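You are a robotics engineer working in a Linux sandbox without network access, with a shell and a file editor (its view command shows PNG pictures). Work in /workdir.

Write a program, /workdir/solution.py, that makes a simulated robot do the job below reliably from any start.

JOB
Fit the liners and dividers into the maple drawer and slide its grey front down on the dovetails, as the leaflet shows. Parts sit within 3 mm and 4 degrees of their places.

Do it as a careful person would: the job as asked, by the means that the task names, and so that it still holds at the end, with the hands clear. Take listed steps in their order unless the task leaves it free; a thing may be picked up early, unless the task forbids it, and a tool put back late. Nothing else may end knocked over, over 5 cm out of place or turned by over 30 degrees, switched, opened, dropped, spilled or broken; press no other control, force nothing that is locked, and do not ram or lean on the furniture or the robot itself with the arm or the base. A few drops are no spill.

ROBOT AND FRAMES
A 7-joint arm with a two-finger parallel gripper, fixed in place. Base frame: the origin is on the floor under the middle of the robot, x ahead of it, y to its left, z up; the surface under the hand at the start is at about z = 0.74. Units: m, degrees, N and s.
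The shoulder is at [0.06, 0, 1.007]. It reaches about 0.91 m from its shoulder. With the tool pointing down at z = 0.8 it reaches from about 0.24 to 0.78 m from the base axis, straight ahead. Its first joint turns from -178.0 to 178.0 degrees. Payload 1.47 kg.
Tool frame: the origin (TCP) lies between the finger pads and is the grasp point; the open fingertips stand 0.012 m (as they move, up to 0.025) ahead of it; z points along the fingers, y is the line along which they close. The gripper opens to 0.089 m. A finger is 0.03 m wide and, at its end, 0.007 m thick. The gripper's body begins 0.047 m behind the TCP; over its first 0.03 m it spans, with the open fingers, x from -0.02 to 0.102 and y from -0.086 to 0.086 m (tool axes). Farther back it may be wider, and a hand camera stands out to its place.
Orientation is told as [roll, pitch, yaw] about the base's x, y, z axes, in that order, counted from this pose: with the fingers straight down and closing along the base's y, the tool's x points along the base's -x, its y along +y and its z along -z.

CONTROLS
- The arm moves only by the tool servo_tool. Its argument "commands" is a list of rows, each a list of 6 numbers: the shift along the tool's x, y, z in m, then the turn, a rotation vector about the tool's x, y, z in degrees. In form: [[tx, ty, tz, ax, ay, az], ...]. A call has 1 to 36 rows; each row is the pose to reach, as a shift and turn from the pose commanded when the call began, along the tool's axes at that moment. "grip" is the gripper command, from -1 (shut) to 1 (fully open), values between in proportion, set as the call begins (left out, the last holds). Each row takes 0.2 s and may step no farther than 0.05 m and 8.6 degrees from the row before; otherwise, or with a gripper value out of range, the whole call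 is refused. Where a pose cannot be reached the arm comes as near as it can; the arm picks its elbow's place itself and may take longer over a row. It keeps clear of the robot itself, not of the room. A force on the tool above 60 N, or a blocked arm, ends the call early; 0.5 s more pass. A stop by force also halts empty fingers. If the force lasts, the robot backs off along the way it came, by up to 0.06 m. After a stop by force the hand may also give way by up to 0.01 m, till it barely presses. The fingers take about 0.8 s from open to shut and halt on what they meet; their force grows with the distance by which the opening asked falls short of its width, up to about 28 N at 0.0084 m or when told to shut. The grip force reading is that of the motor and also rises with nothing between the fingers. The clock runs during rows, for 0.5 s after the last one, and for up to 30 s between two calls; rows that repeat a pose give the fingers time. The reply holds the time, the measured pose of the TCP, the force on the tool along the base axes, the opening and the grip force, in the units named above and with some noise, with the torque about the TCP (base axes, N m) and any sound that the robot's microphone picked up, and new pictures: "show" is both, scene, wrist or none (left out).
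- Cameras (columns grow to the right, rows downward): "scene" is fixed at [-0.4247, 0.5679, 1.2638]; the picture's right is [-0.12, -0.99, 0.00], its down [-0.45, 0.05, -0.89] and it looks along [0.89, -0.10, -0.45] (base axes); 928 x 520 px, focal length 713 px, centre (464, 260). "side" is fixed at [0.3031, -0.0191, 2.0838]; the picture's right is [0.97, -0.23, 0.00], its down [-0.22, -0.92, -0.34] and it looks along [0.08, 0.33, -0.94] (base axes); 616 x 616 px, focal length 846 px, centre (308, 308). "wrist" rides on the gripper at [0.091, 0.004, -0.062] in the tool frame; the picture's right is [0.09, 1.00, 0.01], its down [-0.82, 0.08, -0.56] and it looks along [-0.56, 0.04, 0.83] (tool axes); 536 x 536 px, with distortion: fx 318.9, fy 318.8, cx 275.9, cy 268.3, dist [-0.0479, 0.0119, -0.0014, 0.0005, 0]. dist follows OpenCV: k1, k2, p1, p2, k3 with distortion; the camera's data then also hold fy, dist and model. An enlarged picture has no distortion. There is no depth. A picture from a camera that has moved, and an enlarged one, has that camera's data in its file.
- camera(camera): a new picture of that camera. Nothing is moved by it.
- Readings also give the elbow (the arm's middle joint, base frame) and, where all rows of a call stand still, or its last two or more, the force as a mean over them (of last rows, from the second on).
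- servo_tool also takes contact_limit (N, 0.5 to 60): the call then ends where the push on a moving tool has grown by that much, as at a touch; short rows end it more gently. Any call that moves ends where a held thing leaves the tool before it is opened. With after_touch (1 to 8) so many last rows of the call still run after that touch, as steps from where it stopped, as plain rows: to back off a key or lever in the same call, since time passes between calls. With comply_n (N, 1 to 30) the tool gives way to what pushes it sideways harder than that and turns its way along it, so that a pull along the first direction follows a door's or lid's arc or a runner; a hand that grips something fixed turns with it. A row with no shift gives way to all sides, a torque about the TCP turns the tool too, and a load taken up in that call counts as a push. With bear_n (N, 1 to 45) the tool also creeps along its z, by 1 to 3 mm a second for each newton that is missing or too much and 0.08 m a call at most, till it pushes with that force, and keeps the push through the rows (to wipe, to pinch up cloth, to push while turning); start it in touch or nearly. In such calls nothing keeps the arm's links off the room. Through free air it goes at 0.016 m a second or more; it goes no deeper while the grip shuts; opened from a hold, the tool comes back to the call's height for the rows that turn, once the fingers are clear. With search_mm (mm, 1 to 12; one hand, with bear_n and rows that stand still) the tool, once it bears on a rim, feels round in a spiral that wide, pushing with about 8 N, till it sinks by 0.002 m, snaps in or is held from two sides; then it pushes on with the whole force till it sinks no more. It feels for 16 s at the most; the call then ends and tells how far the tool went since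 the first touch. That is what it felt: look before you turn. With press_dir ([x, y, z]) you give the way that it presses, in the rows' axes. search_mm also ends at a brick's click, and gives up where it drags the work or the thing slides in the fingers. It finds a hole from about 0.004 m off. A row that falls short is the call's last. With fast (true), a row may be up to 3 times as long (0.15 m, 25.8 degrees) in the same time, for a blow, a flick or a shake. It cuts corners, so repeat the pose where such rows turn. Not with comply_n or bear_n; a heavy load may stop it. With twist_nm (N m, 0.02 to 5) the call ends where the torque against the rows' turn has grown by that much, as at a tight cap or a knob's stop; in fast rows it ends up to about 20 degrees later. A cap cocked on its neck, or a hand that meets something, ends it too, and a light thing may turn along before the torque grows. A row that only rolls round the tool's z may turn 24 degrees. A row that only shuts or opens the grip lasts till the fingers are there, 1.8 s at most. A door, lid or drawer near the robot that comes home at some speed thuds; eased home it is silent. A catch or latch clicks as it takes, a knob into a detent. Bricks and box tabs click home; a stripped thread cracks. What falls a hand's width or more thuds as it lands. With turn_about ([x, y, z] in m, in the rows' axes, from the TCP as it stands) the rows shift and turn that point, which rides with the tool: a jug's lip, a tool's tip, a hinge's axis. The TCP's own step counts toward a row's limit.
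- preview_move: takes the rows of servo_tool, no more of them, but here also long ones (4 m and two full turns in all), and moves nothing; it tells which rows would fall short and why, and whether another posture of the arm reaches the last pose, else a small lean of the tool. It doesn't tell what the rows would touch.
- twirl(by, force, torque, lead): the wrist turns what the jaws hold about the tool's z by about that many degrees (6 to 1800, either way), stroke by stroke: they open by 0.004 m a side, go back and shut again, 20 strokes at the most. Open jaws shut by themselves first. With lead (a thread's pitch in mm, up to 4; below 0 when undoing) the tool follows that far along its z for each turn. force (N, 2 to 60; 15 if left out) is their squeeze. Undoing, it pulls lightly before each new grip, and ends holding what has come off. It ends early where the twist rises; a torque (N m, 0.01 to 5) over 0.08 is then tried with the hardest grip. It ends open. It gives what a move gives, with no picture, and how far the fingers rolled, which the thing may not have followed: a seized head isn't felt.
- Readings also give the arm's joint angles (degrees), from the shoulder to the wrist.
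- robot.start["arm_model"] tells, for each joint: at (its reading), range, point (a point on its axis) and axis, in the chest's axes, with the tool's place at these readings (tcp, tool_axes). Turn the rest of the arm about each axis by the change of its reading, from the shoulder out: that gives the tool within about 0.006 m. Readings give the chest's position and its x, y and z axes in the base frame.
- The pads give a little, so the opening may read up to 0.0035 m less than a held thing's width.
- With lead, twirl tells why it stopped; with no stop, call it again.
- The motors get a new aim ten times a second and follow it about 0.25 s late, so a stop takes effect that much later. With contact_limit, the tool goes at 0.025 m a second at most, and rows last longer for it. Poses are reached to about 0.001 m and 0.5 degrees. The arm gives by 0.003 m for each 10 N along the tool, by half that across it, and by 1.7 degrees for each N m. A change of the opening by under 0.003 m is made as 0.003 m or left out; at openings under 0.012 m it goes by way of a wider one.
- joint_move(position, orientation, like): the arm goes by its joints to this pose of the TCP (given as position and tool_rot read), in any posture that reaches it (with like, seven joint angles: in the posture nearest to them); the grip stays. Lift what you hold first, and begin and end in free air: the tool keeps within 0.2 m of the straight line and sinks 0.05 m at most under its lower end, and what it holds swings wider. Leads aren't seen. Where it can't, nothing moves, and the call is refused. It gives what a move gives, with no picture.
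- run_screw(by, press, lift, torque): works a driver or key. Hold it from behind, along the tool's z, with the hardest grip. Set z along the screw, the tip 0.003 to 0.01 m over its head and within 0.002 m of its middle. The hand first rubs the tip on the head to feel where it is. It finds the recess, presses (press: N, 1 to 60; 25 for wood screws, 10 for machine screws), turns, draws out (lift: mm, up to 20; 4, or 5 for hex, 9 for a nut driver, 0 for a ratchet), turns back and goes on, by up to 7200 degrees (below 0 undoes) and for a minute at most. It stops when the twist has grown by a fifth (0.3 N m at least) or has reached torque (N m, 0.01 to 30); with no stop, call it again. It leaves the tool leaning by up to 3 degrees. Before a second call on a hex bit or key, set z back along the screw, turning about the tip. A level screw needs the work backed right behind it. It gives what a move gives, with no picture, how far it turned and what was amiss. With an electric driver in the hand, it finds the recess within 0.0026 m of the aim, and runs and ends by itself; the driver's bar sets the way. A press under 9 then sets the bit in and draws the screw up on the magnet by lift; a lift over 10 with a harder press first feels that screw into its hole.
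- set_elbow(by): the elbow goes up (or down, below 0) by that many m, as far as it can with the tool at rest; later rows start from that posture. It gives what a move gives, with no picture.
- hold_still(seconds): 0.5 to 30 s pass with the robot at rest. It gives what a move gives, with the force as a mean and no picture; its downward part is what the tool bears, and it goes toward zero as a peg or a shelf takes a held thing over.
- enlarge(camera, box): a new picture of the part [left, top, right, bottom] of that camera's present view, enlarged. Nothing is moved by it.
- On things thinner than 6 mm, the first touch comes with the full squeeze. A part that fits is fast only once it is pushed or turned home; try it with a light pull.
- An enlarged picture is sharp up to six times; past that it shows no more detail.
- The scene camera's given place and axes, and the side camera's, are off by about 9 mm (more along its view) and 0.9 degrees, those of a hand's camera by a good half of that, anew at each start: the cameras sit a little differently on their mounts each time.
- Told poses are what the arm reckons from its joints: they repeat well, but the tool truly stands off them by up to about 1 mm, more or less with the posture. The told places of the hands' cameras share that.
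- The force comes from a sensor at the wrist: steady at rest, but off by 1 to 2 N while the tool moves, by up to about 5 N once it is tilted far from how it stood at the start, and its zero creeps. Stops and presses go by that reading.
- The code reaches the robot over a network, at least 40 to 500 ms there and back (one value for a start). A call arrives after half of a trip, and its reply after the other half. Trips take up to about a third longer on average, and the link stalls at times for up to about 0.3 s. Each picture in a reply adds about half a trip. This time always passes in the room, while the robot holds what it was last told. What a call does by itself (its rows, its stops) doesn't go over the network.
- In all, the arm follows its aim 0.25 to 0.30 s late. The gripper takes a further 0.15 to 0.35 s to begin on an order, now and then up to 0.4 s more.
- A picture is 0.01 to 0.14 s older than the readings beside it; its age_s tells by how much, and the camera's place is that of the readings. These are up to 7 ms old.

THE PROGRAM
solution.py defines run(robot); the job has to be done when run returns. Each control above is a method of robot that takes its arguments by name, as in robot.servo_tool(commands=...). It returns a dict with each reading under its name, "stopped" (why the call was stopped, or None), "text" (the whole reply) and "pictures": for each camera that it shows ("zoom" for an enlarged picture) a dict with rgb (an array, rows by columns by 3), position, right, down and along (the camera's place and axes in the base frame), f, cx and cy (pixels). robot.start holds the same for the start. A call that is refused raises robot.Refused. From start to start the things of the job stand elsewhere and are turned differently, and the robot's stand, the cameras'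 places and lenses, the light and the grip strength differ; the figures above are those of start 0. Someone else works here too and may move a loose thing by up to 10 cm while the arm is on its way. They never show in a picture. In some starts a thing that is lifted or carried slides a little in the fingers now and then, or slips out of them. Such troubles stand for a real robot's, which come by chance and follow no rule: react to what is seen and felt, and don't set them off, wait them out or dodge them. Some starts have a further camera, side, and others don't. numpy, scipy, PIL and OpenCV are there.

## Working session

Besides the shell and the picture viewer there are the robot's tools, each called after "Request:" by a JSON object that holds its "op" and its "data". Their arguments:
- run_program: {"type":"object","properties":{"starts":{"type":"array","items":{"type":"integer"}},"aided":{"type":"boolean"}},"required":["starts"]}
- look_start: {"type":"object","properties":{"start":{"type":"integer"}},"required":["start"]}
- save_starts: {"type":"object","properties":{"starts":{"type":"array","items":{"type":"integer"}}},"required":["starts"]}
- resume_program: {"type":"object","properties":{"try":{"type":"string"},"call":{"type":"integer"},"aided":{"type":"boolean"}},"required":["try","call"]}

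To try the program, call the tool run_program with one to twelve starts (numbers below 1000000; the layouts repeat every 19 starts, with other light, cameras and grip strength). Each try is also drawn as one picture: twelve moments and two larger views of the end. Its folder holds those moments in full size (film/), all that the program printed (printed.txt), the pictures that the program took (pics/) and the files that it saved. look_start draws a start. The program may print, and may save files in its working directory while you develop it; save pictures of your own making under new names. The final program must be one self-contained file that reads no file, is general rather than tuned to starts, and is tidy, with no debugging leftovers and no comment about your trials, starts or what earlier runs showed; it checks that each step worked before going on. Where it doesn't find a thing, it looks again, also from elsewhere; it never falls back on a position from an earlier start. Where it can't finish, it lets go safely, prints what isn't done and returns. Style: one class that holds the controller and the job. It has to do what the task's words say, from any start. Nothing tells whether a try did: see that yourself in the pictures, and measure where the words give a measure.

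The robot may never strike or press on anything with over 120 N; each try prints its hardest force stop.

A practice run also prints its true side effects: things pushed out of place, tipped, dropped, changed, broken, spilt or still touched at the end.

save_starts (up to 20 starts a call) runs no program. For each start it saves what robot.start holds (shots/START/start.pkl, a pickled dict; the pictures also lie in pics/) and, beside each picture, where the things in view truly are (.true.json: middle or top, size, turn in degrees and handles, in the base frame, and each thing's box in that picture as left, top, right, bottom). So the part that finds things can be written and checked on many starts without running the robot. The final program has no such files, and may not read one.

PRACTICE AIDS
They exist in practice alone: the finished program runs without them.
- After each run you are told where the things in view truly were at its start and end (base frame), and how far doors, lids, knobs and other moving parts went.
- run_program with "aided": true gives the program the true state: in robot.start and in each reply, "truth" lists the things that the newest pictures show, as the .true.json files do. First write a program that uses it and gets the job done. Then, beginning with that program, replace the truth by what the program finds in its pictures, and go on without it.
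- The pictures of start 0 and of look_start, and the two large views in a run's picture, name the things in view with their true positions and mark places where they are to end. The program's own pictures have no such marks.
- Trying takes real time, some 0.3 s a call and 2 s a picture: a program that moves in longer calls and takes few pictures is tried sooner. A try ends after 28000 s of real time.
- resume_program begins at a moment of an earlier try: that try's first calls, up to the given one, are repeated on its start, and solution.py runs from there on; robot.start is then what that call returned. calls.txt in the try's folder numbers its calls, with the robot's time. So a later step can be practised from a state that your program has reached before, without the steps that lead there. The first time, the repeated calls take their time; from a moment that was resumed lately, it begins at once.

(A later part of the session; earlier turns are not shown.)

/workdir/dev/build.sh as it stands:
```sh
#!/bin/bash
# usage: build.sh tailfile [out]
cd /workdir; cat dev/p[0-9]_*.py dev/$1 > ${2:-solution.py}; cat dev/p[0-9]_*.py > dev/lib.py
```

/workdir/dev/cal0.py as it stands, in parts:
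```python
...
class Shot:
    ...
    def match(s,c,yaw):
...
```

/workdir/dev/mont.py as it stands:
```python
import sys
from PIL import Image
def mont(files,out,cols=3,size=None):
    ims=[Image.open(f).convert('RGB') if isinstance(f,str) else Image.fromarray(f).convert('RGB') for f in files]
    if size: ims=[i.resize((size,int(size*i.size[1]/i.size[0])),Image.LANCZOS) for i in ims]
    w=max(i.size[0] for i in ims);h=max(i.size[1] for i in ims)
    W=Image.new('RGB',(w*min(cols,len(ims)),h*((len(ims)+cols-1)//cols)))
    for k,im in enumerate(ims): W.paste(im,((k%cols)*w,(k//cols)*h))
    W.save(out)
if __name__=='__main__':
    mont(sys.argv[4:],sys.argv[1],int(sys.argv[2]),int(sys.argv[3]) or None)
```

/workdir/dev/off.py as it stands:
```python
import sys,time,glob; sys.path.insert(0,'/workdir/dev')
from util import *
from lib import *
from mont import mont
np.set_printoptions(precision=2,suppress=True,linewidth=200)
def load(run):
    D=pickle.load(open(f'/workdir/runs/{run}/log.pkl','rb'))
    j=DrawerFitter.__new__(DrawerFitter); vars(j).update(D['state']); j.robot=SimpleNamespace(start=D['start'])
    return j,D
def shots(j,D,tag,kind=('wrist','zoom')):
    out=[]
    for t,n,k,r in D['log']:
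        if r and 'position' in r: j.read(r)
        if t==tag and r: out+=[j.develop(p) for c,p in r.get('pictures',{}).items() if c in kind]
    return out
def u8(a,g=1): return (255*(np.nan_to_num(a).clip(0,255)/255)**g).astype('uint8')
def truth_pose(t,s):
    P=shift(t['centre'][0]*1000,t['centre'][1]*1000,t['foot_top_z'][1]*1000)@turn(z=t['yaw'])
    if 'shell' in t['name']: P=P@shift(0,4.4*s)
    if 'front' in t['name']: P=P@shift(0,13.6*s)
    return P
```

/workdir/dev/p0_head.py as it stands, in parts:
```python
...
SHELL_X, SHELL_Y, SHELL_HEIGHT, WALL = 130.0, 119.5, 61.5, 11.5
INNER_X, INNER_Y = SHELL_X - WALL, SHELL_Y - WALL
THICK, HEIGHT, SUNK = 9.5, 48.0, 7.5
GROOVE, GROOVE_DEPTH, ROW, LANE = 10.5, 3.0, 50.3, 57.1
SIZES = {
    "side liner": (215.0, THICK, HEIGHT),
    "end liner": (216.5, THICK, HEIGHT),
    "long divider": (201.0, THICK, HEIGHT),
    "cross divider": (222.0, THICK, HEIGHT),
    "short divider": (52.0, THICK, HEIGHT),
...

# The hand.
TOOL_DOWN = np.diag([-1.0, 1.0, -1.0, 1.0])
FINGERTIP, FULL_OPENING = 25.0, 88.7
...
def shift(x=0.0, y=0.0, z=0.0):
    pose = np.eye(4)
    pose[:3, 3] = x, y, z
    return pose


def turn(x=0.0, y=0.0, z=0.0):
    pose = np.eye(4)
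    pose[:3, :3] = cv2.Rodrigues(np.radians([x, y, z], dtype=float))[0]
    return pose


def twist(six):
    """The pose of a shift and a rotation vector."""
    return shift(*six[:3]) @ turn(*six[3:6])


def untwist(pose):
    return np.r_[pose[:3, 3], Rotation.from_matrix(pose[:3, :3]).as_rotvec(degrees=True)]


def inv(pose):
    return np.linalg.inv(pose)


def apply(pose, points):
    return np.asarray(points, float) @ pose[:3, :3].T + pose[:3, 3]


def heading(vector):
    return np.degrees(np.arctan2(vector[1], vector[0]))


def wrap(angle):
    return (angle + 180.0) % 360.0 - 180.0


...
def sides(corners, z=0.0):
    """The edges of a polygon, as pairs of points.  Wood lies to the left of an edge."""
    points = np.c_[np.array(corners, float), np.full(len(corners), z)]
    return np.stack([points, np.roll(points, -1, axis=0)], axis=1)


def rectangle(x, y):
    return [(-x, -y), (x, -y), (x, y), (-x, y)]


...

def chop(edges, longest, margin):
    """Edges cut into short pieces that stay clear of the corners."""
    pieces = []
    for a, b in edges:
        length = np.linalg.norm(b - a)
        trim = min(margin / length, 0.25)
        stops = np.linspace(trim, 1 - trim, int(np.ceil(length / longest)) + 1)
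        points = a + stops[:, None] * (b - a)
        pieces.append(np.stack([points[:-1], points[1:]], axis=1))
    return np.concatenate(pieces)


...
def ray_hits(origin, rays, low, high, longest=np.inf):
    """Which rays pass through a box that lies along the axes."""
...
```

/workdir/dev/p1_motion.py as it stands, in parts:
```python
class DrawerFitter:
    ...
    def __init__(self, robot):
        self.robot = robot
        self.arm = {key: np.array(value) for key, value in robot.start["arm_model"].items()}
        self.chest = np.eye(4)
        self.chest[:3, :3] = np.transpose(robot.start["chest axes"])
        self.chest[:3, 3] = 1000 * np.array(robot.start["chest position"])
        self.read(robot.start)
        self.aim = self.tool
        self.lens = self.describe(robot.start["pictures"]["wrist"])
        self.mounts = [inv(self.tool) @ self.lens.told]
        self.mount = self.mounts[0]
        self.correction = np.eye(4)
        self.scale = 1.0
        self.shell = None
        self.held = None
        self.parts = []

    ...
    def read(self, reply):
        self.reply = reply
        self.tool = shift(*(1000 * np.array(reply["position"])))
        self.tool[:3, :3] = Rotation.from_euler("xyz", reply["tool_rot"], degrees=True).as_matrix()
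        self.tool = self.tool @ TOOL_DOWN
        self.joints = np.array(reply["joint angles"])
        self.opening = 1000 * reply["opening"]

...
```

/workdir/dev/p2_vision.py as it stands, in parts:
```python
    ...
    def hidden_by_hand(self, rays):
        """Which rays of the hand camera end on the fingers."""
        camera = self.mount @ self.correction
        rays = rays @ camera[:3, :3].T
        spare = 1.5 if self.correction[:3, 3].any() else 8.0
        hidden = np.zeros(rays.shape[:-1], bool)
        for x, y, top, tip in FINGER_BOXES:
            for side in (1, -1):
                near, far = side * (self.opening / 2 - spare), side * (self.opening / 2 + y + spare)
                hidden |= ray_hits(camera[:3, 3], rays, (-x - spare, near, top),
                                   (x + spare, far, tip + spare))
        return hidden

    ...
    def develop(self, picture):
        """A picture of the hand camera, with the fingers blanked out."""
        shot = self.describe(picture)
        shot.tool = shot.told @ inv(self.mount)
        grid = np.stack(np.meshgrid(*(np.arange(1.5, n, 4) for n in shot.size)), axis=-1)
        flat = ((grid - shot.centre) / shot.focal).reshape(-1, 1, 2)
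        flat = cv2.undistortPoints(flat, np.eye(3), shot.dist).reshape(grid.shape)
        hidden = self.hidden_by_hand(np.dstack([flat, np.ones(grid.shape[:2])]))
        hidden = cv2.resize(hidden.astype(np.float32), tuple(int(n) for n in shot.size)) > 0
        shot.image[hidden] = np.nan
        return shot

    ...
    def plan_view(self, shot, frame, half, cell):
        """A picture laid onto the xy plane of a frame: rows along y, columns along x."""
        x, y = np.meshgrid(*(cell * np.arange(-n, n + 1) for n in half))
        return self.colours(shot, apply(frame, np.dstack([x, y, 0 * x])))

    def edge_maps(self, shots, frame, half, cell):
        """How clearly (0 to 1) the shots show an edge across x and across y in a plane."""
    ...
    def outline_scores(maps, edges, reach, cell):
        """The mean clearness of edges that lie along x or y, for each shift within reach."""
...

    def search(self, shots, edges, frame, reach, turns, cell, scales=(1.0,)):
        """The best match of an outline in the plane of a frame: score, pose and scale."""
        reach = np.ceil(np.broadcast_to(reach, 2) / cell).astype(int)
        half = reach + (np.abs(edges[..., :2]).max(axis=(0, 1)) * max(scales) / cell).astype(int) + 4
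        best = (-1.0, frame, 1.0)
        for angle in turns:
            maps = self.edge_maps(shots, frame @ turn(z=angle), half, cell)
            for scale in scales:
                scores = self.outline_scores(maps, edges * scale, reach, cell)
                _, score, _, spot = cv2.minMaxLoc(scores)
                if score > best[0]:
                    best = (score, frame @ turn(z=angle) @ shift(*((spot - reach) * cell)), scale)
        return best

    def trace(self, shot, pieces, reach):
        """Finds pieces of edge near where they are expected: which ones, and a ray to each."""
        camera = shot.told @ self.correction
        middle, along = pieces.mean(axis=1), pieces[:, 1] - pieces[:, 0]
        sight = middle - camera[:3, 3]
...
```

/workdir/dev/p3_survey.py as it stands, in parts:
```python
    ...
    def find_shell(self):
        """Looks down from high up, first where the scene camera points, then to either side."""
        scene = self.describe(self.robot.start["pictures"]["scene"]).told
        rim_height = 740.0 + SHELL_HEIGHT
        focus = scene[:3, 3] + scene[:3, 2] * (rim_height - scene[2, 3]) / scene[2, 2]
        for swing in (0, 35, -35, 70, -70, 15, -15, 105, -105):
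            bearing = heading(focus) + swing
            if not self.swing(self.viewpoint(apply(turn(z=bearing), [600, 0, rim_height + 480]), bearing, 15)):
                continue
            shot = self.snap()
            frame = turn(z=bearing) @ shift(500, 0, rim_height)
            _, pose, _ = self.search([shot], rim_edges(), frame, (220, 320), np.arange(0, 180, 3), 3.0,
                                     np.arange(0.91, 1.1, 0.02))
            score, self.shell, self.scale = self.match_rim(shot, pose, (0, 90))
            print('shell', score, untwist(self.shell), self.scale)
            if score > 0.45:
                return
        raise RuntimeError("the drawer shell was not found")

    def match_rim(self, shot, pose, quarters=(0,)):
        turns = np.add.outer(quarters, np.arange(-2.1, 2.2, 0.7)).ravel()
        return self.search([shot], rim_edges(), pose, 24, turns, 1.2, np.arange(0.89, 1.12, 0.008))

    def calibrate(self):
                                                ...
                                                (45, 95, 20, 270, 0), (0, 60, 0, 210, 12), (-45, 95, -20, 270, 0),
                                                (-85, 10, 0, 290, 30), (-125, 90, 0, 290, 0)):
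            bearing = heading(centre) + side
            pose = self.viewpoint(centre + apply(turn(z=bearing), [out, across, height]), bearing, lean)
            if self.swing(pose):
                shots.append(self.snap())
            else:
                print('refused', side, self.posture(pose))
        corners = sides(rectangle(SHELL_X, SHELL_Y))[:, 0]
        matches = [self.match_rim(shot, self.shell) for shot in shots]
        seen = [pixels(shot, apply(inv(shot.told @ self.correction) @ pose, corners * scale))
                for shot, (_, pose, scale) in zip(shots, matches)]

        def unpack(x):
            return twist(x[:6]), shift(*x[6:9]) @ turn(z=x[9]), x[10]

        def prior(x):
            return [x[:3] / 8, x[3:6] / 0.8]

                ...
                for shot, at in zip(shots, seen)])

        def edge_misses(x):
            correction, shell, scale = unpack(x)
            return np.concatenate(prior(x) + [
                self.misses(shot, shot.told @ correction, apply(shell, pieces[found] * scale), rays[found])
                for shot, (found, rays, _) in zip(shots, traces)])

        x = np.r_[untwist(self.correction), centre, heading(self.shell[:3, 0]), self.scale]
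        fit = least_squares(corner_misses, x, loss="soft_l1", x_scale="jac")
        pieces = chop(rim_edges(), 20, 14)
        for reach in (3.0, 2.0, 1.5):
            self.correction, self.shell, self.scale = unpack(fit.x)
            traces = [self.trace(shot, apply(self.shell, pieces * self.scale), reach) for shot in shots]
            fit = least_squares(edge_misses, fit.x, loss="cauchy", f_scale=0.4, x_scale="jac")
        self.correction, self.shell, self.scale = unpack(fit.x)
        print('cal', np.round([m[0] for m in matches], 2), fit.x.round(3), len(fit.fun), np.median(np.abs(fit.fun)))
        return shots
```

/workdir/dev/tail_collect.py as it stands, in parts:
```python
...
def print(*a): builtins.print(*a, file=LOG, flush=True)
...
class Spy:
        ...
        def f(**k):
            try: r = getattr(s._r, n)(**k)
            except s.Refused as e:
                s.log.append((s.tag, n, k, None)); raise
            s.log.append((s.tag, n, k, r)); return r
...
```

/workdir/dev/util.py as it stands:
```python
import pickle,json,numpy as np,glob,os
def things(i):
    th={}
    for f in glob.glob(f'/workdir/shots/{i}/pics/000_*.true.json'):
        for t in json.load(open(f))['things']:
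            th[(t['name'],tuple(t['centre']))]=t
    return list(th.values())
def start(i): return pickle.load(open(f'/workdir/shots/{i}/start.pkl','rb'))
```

View /workdir/pics/m.png

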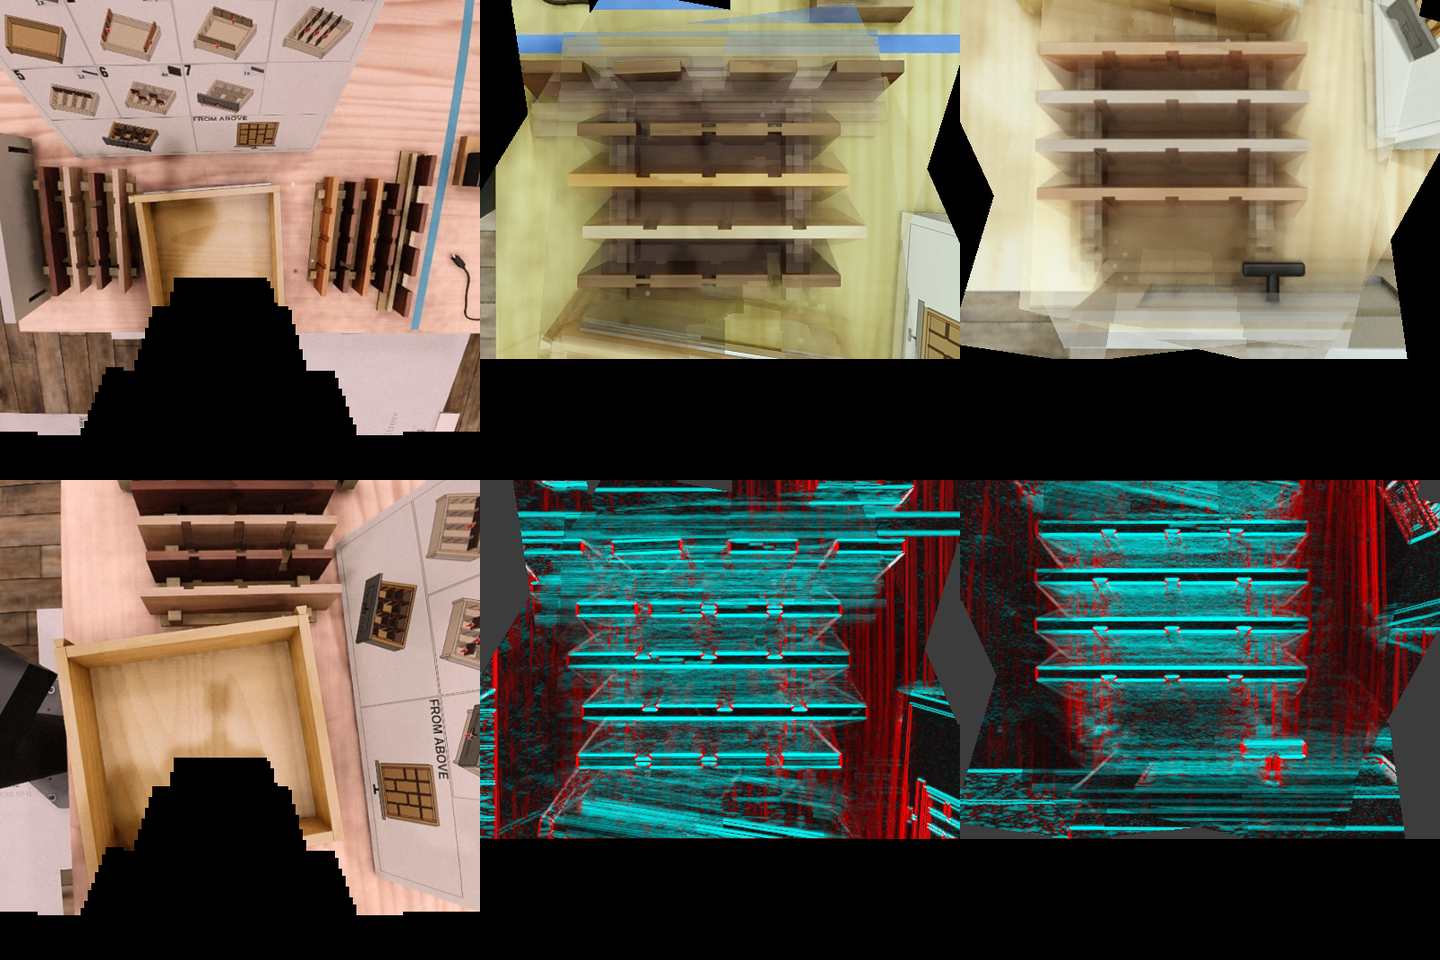

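```bash
cd /workdir && python3 - <<'EOF'
s=open('dev/p0_head.py').read()
s=s.replace("def chop(",'''def dovetail_edges():
    """The broad ends of the two dovetails."""
    y = -SHELL_Y - DOVETAIL
    return np.array([[(x - 5, y, 0), (x + 5, y, 0)] for x in (WALL / 2 - SHELL_X, SHELL_X - WALL / 2)])


def outline(kind):
    """The edges of a part's top.  A liner's grooves face +y; a long divider's notch is at +x."""
    x, y = SIZES[kind][0] / 2, SIZES[kind][1] / 2

    def grooves(places, face):
        floor = face - np.sign(face) * GROOVE_DEPTH
        return [(at + side * GROOVE / 2, depth) for at in places
                for side, depth in ((-1, face), (-1, floor), (1, floor), (1, face))]

    if kind == "long divider":
        near, far = ROW - GROOVE / 2, ROW + GROOVE / 2
        body = ([(-x, -y)] + grooves((-ROW, 0), -y) + [(near, -y), (near, y)]
                + grooves((-ROW, 0), y)[::-1] + [(-x, y)])
        return np.concatenate([sides(body), sides([(far, -y), (x, -y), (x, y), (far, y)])])
    places = {"side liner": (-ROW, 0, ROW), "end liner": (-LANE, 0, LANE)}.get(kind, ())
    return sides([(-x, -y), (x, -y), (x, y)] + grooves(places, y)[::-1] + [(-x, y)])


def inner_lines(edges):
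    """Lines on the plain wood beside the long edges."""
    along = edges[:, 1] - edges[:, 0]
    length = np.linalg.norm(along, axis=1, keepdims=True)
    inward, trim = np.cross([0, 0, THICK / 2], along / length), 3 * along / length
    return np.stack([edges[:, 0] + inward + trim, edges[:, 1] + inward - trim], axis=1)[length[:, 0] > 20]


def chop(''').replace("INNER_X, INNER_Y =","DOVETAIL, RACK = 8.7, 6.0\nINNER_X, INNER_Y =").replace("\n# The hand.",'''BOARDS = 2 * ["side liner"] + 2 * ["end liner"] + 3 * ["long divider"] + ["cross divider"]

# The hand.''')
open('dev/p0_head.py','w').write(s)

s=open('dev/p2_vision.py').read()
s=s.replace("        shot.image[hidden] = np.nan","""        if not self.calibrated:
            hidden &= cv2.erode(shot.image.max(axis=2), np.ones((7, 7))) < 60
        shot.image[hidden] = np.nan""").replace("1.5 if self.correction[:3, 3].any() else","1.5 if self.calibrated else")
s=s.replace("""                scores = self.outline_scores(maps, edges * scale, reach, cell)
                _, score, _, spot = cv2.minMaxLoc(scores)
                if score > best[0]:
                    best = (score, frame @ turn(z=angle) @ shift(*((spot - reach) * cell)), scale)
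        return best
""","""                scores = self.outline_scores(maps, edges * scale, reach, cell)
                if cell < 2:
                    scores -= 0.7 * self.outline_scores(maps, inner_lines(edges) * scale, reach, cell)
                for _ in range(count):
                    _, score, _, spot = cv2.minMaxLoc(scores)
                    matches.append((score, frame @ turn(z=angle) @ shift(*((spot - reach) * cell)), scale))
                    extent = half - reach
                    cv2.rectangle(scores, (spot - extent).tolist(), (spot + extent).tolist(), -1.0, -1)
        return sorted(matches, key=lambda match: -match[0])
""").replace("        best = (-1.0, frame, 1.0)\n","        matches = []\n").replace("scales=(1.0,)):\n        \"\"\"The best match of an outline in the plane of a frame: score, pose and scale.\"\"\"","scales=None, count=1):\n        \"\"\"Matches of an outline in the plane of a frame, best first: score, pose and scale.\"\"\"\n        scales = [self.scale] if scales is None else scales")
s=s.replace("""                                   (x + spare, far, tip + spare))
""","""                                   (x + spare, far, tip + spare))
""")
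s+='''    def refine(self, shots, edges, pose, slack, reaches=(2.0, 1.2), screens=()):
        """Fits a pose to the edges seen.  Gives it with the share of visible edges that agree.

        slack says how far the pose may be off along and about its own axes.  screens are
        parts, as kind and pose, that may stand in the way.
        """
        pieces = chop(edges, 14, 0.8) * self.scale
        slack = np.array(slack, float)

        def misses(x):
            placed = apply(pose @ twist(x * slack), pieces)
            return np.concatenate([0.3 * x] + [
                self.misses(shot, shot.told @ self.correction, placed[found], rays[found])
                for shot, (found, rays) in zip(shots, traces)])

        x, visible = np.zeros(6), 0
        for reach in reaches:
            placed, traces, visible = apply(pose @ twist(x * slack), pieces), [], 0
            for shot in shots:
                found, rays, whole = self.trace(shot, placed, reach)
                whole &= ~self.screened(shot, placed, screens).any(axis=1)
                traces.append((found & whole, rays))
                visible += whole.sum()
            fit = least_squares(misses, x, loss="cauchy", f_scale=0.4 * reach)
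            x = fit.x
        return pose @ twist(x * slack), (np.abs(fit.fun[6:]) < 1.2).sum() / max(visible, 6)

    def box(self, kind):
        """The low and high corner of a part in its own frame."""
        length, thickness, height = self.scale * np.array(SIZES[kind])
        return np.array([-length / 2, -thickness / 2, -height]), np.array([length / 2, thickness / 2, 0])

    def screened(self, shot, points, screens):
        """Which points lie behind one of these parts in a shot."""
        hidden = np.zeros(points.shape[:-1], bool)
        for kind, pose in screens:
            eye = (inv(pose) @ shot.told @ self.correction)[:3, 3]
            low, high = self.box(kind)
            hidden |= ray_hits(eye, apply(inv(pose), points) - eye, low - 1.5, high + 1.5, 1.0)
        return hidden

'''
open('dev/p2_vision.py','w').write(s)
s=open('dev/p1_motion.py').read()
s=s.replace("        self.scale = 1.0\n","        self.calibrated = False\n        self.scale = 1.0\n")
open('dev/p1_motion.py','w').write(s)

s=open('dev/p3_survey.py').read()
s=s.replace("[600, 0, rim_height + 480]), bearing, 15)","[640, 0, rim_height + 470]), bearing, 8)")
s=s.replace("np.arange(0.91, 1.1, 0.02))","np.arange(0.91, 1.1, 0.02))[0]").replace("np.arange(0.89, 1.12, 0.008))","np.arange(0.87, 1.12, 0.008))[0]").replace("score > 0.45","score > 0.3")
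s=s.replace("pose, 24, turns","pose, 32, turns")
s=s.replace('''        corners = sides(rectangle(SHELL_X, SHELL_Y))[:, 0]
        matches = [self.match_rim(shot, self.shell) for shot in shots]
''','''        self.solve_camera(shots)
        self.orient_shell(shots)
        return shots

    def solve_camera(self, shots):
        corners = sides(rectangle(SHELL_X, SHELL_Y))[:, 0]
        matches = max(([self.match_rim(shot, self.shell, (quarter,)) for shot in shots] for quarter in (0, 90)),
                      key=lambda found: sum(match[0] for match in found))
''').replace("centre, heading(self.shell[:3, 0]), self.scale]","self.shell[:3, 3], heading(matches[0][1][:3, 0]), 1.0]")
s=s[:s.rindex("        return shots")]+'''        self.calibrated = True

    def orient_shell(self, shots):
        """Turns the shell's frame so that the dovetails are at its front."""
        scores = []
        for frame in (self.shell, self.shell @ turn(z=180)):
            maps = self.edge_maps(shots, frame @ shift(z=-1.5), (200, 200), 0.75)
            ends = dovetail_edges() * self.scale
            beside = np.concatenate([ends + [dx, 0, 0] for dx in (-14, 14)])
            clearness = [self.outline_scores(maps, edges, np.array([0, 1]), 0.75) for edges in (ends, beside)]
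            scores.append((clearness[0] - clearness[1]).max())
        print('dovetails', np.round(scores, 2))
        self.shell = self.shell @ turn(z=180 * np.argmax(scores))

    def bench_frame(self, shots):
        """A frame at the shell whose x runs the way of the racked boards, away from the robot."""
        frame = shift(*self.shell[:3, 3]) @ turn(z=heading(self.shell[:3, 3])) @ shift(z=-SUNK * self.scale)
        x, y = np.meshgrid(2.0 * np.arange(-100, 101), 2.0 * np.arange(-200, 201))
        beside = (np.hypot(x, y) > 190) & (np.abs(x) < 0.6 * np.abs(y))
        votes = np.zeros(180)
        for shot in shots:
            view = np.log(self.plan_view(shot, frame, (100, 200), 2.0).mean(axis=2) + 20)
            view = cv2.GaussianBlur(view, (5, 5), 1.0)
            slope = np.nan_to_num(cv2.Scharr(view, -1, 1, 0) + 1j * cv2.Scharr(view, -1, 0, 1)) ** 2
            slope = (cv2.blur(slope.real, (9, 9)) + 1j * cv2.blur(slope.imag, (9, 9)))[beside]
            votes += np.histogram(wrap(2 * np.angle(slope, deg=True)) / 4, 180, (-45, 45),
                                  weights=np.sqrt(np.abs(slope)))[0]
        return frame @ turn(z=gaussian_filter1d(votes, 2, mode="wrap").argmax() / 2 - 44.75)

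    def identify(self, shots, pose, kind):
        """How well a board at about this pose matches a kind, and its pose as that kind."""
        turns = (0, 180) if kind != "cross divider" else (0,)
        return self.search(shots, outline(kind), pose, (30, 1), turns, 0.5)[0][:2]

    def sort_out(self, areas):
        """Finds the liners and dividers in areas, each given as its frame and its shots."""
        def places(edges, turns, wanted, taken):
            matches = [(score, pose, shots) for frame, shots in areas for score, pose, _ in
                       self.search(shots, edges, frame, (230 - edges.max(), 150), turns, 0.8, count=40)]
            found = []
            for score, pose, shots in sorted(matches, key=lambda match: -match[0]):
                apart = [np.abs((inv(other) @ pose)[:2, 3]) > (half + edges.max() - 5, 18) for other, half in taken]
                if len(found) < wanted + 1 and all(gap.any() for gap in apart):
                    found.append((score, pose, shots))
                    taken.append((pose, edges.max()))
            print('places', np.round([f[0] for f in found], 2))
            taken.pop()
            return found[:-1]

        taken, bar = [], sides(rectangle(100, THICK / 2))[::2]
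        boards = [(self.refine(shots, bar, pose, (0, 2, 1, 0, 0, 1))[0], shots)
                  for _, pose, shots in places(bar, np.arange(-2, 2.1, 0.5), len(BOARDS), taken)]
        shorts = places(outline("short divider"), np.arange(-4, 4.1, 2), 4, taken)
        named = [{kind: self.identify(shots, pose, kind) for kind in set(BOARDS)} for pose, shots in boards]
        table = np.array([[options[kind][0] for kind in BOARDS] for options in named])
        parts = [SimpleNamespace(kind=BOARDS[column], pose=named[row][BOARDS[column]][1], seat=None)
                 for row, column in zip(*linear_sum_assignment(table, maximize=True))]
        print('margins', np.round([o[p.kind][0] - max(v[0] for k, v in o.items() if k != p.kind) for o, p in zip(named, parts)], 2))
        return parts + [SimpleNamespace(kind="short divider", pose=pose, seat=None) for _, pose, _ in shorts]

'''
open('dev/p3_survey.py','w').write(s)
EOF
dev/build.sh tail_collect.py
cat > dev/t_survey.py <<'EOF'
import sys; sys.path.insert(0,'dev')
from off import *
for st in sys.argv[1:]:
    st=int(st);t0=time.time(); j,D=load(f'008_start{st}'); T=things(st); print('== start',st)
    j.correction=np.eye(4); j.calibrated=False; j.shell[2,3]=801.5
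    O=shots(j,D,'over');S=shots(j,D,'cal'); j.solve_camera(S); j.orient_shell(S)
    B=j.bench_frame(O+S[:1])
    print(' shell err',untwist(inv(truth_pose([t for t in T if 'shell' in t['name']][0],j.scale))@j.shell),'bench',heading(B[:3,0]).round(1),[t['yaw'] for t in T if 'cross' in t['name']])
    areas=[(B@shift(25,side*270),shots(j,D,f'rack{side}')) for side in (1,-1)]
    E=[]
    for p in j.sort_out(areas):
        sh=min(areas,key=lambda a:np.linalg.norm(a[0][:3,3]-p.pose[:3,3]))[1]
        P,q=j.refine(sh,outline(p.kind),p.pose,(2,2,2,0,0,2))
        t=min([t for t in T if t['name']==p.kind],key=lambda t:np.linalg.norm(np.array(t['centre'])*1000-P[:3,3]))
        e=untwist(inv(truth_pose(t,j.scale))@P)
        if 'cross' in p.kind or 'short' in p.kind: e[5]=wrap(2*e[5])/2
        E.append(np.r_[e[[0,1,2,5]],q,j.shell[2,3]-P[2,3]])
    E=np.array(E);print(' max err',abs(E).max(0)[:4],'q',E[:,4].min().round(2),'sunk',(E[:,5].mean()/j.scale).round(2),E[:,5].std().round(2),round(time.time()-t0))
EOF
python3 dev/t_survey.py 0 8 1 3 6 > /tmp/a.txt 2>&1 & python3 dev/t_survey.py 10 11 13 16 17 > /tmp/b.txt 2>&1; wait; cat /tmp/a.txt /tmp/b.txt
```

```text
== start 0
cal [0.62 0.52 0.55 0.5  0.55 0.49 0.53 0.49] [  0.96  -3.94  -2.67   0.4    0.08   0.44 404.77 444.27 803.46 140.09   1.03] 643 0.156803629923684
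dovetails [0.07 0.36]
 shell err [-0.75 -0.88 -0.54  0.    0.    0.09] bench 40.9 [-139.0]
places [0.81 0.8  0.77 0.75 0.69 0.6  0.54 0.53 0.5 ]
places [0.77 0.65 0.65 0.61 0.55]
margins [ 0.09  0.25  0.09  0.07  0.09  0.09 -0.1   0.11]
 max err [ 34.33 169.43   1.45 179.26] q 0.6 sunk 7.67 0.38 19
== start 8
cal [0.5  0.45 0.47 0.46 0.48 0.44 0.45 0.46] [  -1.11   -0.68   -9.26   -0.18   -0.44    0.47  335.98  405.57  807.73 -129.8     0.99] 659 0.15872166326703233
dovetails [0.07 0.4 ]
 shell err [ 0.8   0.27 -1.27  0.    0.    0.2 ] bench 38.1 [38.0]
places [0.77 0.75 0.73 0.7  0.62 0.6  0.57 0.53 0.51]
places [0.64 0.56 0.48 0.42 0.38]
margins [ 0.07  0.08  0.07  0.19  0.09  0.13  0.12 -0.1 ]
 max err [ 40.74 703.6    1.3    0.23] q 0.76 sunk 7.47 0.26 17
== start 1
cal [0.55 0.52 0.46 0.53 0.48 0.49 0.47 0.55] [ -2.21  -4.44   1.04  -0.36   0.05   0.38 389.79 348.6  793.25 118.8    0.96] 721 0.15148969670130566
dovetails [0.04 0.13]
 shell err [-0.05 -1.01 -0.75  0.    0.   -0.2 ] bench 37.1 [37.0]
places [0.76 0.76 0.75 0.71 0.6  0.58 0.57 0.51 0.47]
places [0.79 0.71 0.63 0.58 0.44]
margins [0.12 0.24 0.1  0.11 0.11 0.13 0.11 0.11]
 max err [0.39 0.83 0.58 0.42] q 0.95 sunk 7.57 0.23 17
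== start 3
cal [0.52 0.5  0.49 0.5  0.5  0.54 0.46 0.5 ] [ -3.59  -3.25  -0.34   0.26  -0.08   0.13 406.96 282.31 796.7   99.04   1.  ] 680 0.12935615617457075
dovetails [0.21 0.03]
 shell err [-0.05 -0.29 -0.3   0.    0.    0.04] bench 15.5 [-165.0]
places [0.73 0.73 0.71 0.7  0.59 0.57 0.54 0.54 0.51]
places [0.69 0.52 0.5  0.47 0.45]
margins [ 0.07  0.08  0.12  0.21  0.11  0.1  -0.1   0.05]
 max err [ 40.02 125.47   1.58 179.92] q 0.68 sunk 7.8 0.4 17
== start 6
cal [0.57 0.5  0.52 0.47 0.51 0.49 0.55 0.51] [ -4.83   1.33   5.77  -0.03  -0.17   0.12 411.3  -30.59 800.99 174.02   1.01] 640 0.13408513402584393
dovetails [ 0.44 -0.02]
 shell err [ 0.22  0.21 -1.01  0.    0.    0.02] bench -11.5 [169.0]
places [0.8  0.78 0.75 0.72 0.62 0.6  0.58 0.49 0.46]
places [0.77 0.53 0.5  0.44 0.43]
margins [ 0.1   0.25  0.11  0.11  0.14  0.13  0.13 -0.11]
 max err [ 45.72 723.99   4.27 179.31] q 0.7 sunk 6.72 1.3 18
== start 10
cal [0.54 0.48 0.49 0.48 0.46 0.52 0.49 0.49] [  2.42  -0.64  -0.8   -0.74  -0.62  -0.52 442.76 251.99 808.59  98.18   1.  ] 662 0.15067658296454028
dovetails [ 0.39 -0.05]
 shell err [-0.41 -0.08 -0.41  0.    0.    0.18] bench 13.9 [13.0]
places [0.78 0.76 0.73 0.66 0.63 0.6  0.58 0.55 0.54]
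places [0.67 0.55 0.46 0.45 0.42]
margins [ 0.07  0.06  0.21  0.07  0.12  0.12  0.1  -0.12]
 max err [ 43.14 606.73   1.15   1.53] q 0.65 sunk 7.33 0.49 19
== start 11
cal [0.6  0.59 0.53 0.55 0.53 0.54 0.5  0.55] [ -0.26  -1.55  -7.57  -0.07   0.46   0.13 350.9  311.1  788.55 133.88   0.96] 688 0.16994954760923783
dovetails [0.05 0.36]
 shell err [-0.22  0.   -1.45  0.    0.   -0.12] bench 37.8 [-143.0]
places [0.75 0.73 0.72 0.69 0.65 0.59 0.59 0.58 0.54]
places [0.71 0.57 0.55 0.5  0.47]
margins [ 0.12  0.11  0.14  0.07  0.23  0.12  0.11 -0.16]
 max err [40.82 84.08  1.18  0.48] q 0.76 sunk 7.48 0.21 17
== start 13
cal [0.52 0.49 0.49 0.5  0.45 0.51 0.46 0.5 ] [  -1.22   -2.52   -5.32    0.09   -0.11   -0.66  388.01  228.53  796.38 -142.64    1.  ] 676 0.1632569548152171
dovetails [0.52 0.01]
 shell err [ 0.48 -0.44 -0.62  0.    0.    0.36] bench 31.2 [-149.0]
places [0.76 0.71 0.69 0.68 0.68 0.59 0.59 0.56 0.5 ]
places [0.75 0.49 0.44 0.42 0.41]
margins [ 0.09  0.02  0.05  0.1   0.22  0.11 -0.13  0.1 ]
 max err [ 51.94 569.65   1.03 179.72] q 0.62 sunk 6.78 0.3 17
== start 16
cal [0.52 0.52 0.48 0.5  0.49 0.52 0.52 0.54] [ -8.05  -2.21  11.07   0.22  -0.09  -0.46 418.69 -34.41 799.69 171.02   1.03] 683 0.12480891015662764
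dovetails [0.36 0.02]
 shell err [ 0.61  0.03 -0.31  0.    0.    0.02] bench -12.9 [167.0]
places [0.76 0.75 0.75 0.71 0.62 0.59 0.57 0.56 0.54]
places [0.68 0.54 0.54 0.52 0.42]
margins [ 0.09  0.08  0.08  0.21  0.1   0.05  0.13 -0.12]
 max err [42.01 89.9   0.24  0.41] q 0.72 sunk 7.37 0.11 18
== start 17
cal [0.52 0.42 0.46 0.44 0.43 0.45 0.47 0.46] [  -1.5    -3.48  -10.15   -0.36    0.03    0.04  214.89  469.29  806.03 -134.16    0.98] 646 0.1446932004463854
dovetails [ 0.23 -0.03]
 shell err [ 0.66  0.33 -0.97  0.    0.   -0.16] bench 57.6 [-122.0]
places [0.73 0.72 0.68 0.67 0.6  0.58 0.54 0.54 0.54]
places [0.77 0.66 0.6  0.57 0.54]
margins [ 0.22  0.09  0.09  0.1   0.14  0.11 -0.11  0.11]
 max err [ 85.15 585.87   0.37 179.61] q 0.82 sunk 7.18 0.22 18
```

```bash
cd /workdir && python3 - <<'EOF'
import sys; sys.path.insert(0,'dev')
from off import *
import warnings; warnings.simplefilter('ignore')
import lib; lib.print=lambda *a:None
C={}
for st in (0,8,1,3,6,10,11,13,16,17):
    j,D=load(f'008_start{st}')
    j.correction=np.eye(4); j.calibrated=False; j.shell[2,3]=801.5
    O=shots(j,D,'over');S=shots(j,D,'cal'); j.solve_camera(S); j.orient_shell(S)
    j.bench=j.bench_frame(O+S[:1])
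    D['state']={k:v for k,v in vars(j).items() if k!='robot'}; pickle.dump(D,open(f'runs/008_start{st}/log.pkl','wb'))
ims=[]
for st in (13,10,8):
    j,D=load(f'008_start{st}');B=j.bench@shift(25,-290)
    S=shots(j,D,'rack-1')
    ims.append(u8(np.nanmean([j.plan_view(s,B,(267,140),.8) for s in S],0),.7))
    m=j.edge_maps(S,B,(267,140),.8); ims.append(u8(np.dstack([m[0],m[1],m[1]])*300))
mont([ims[i] for i in (0,2,4,1,3,5)],'pics/m.png',3)
EOF
```

```text
(no output)
```

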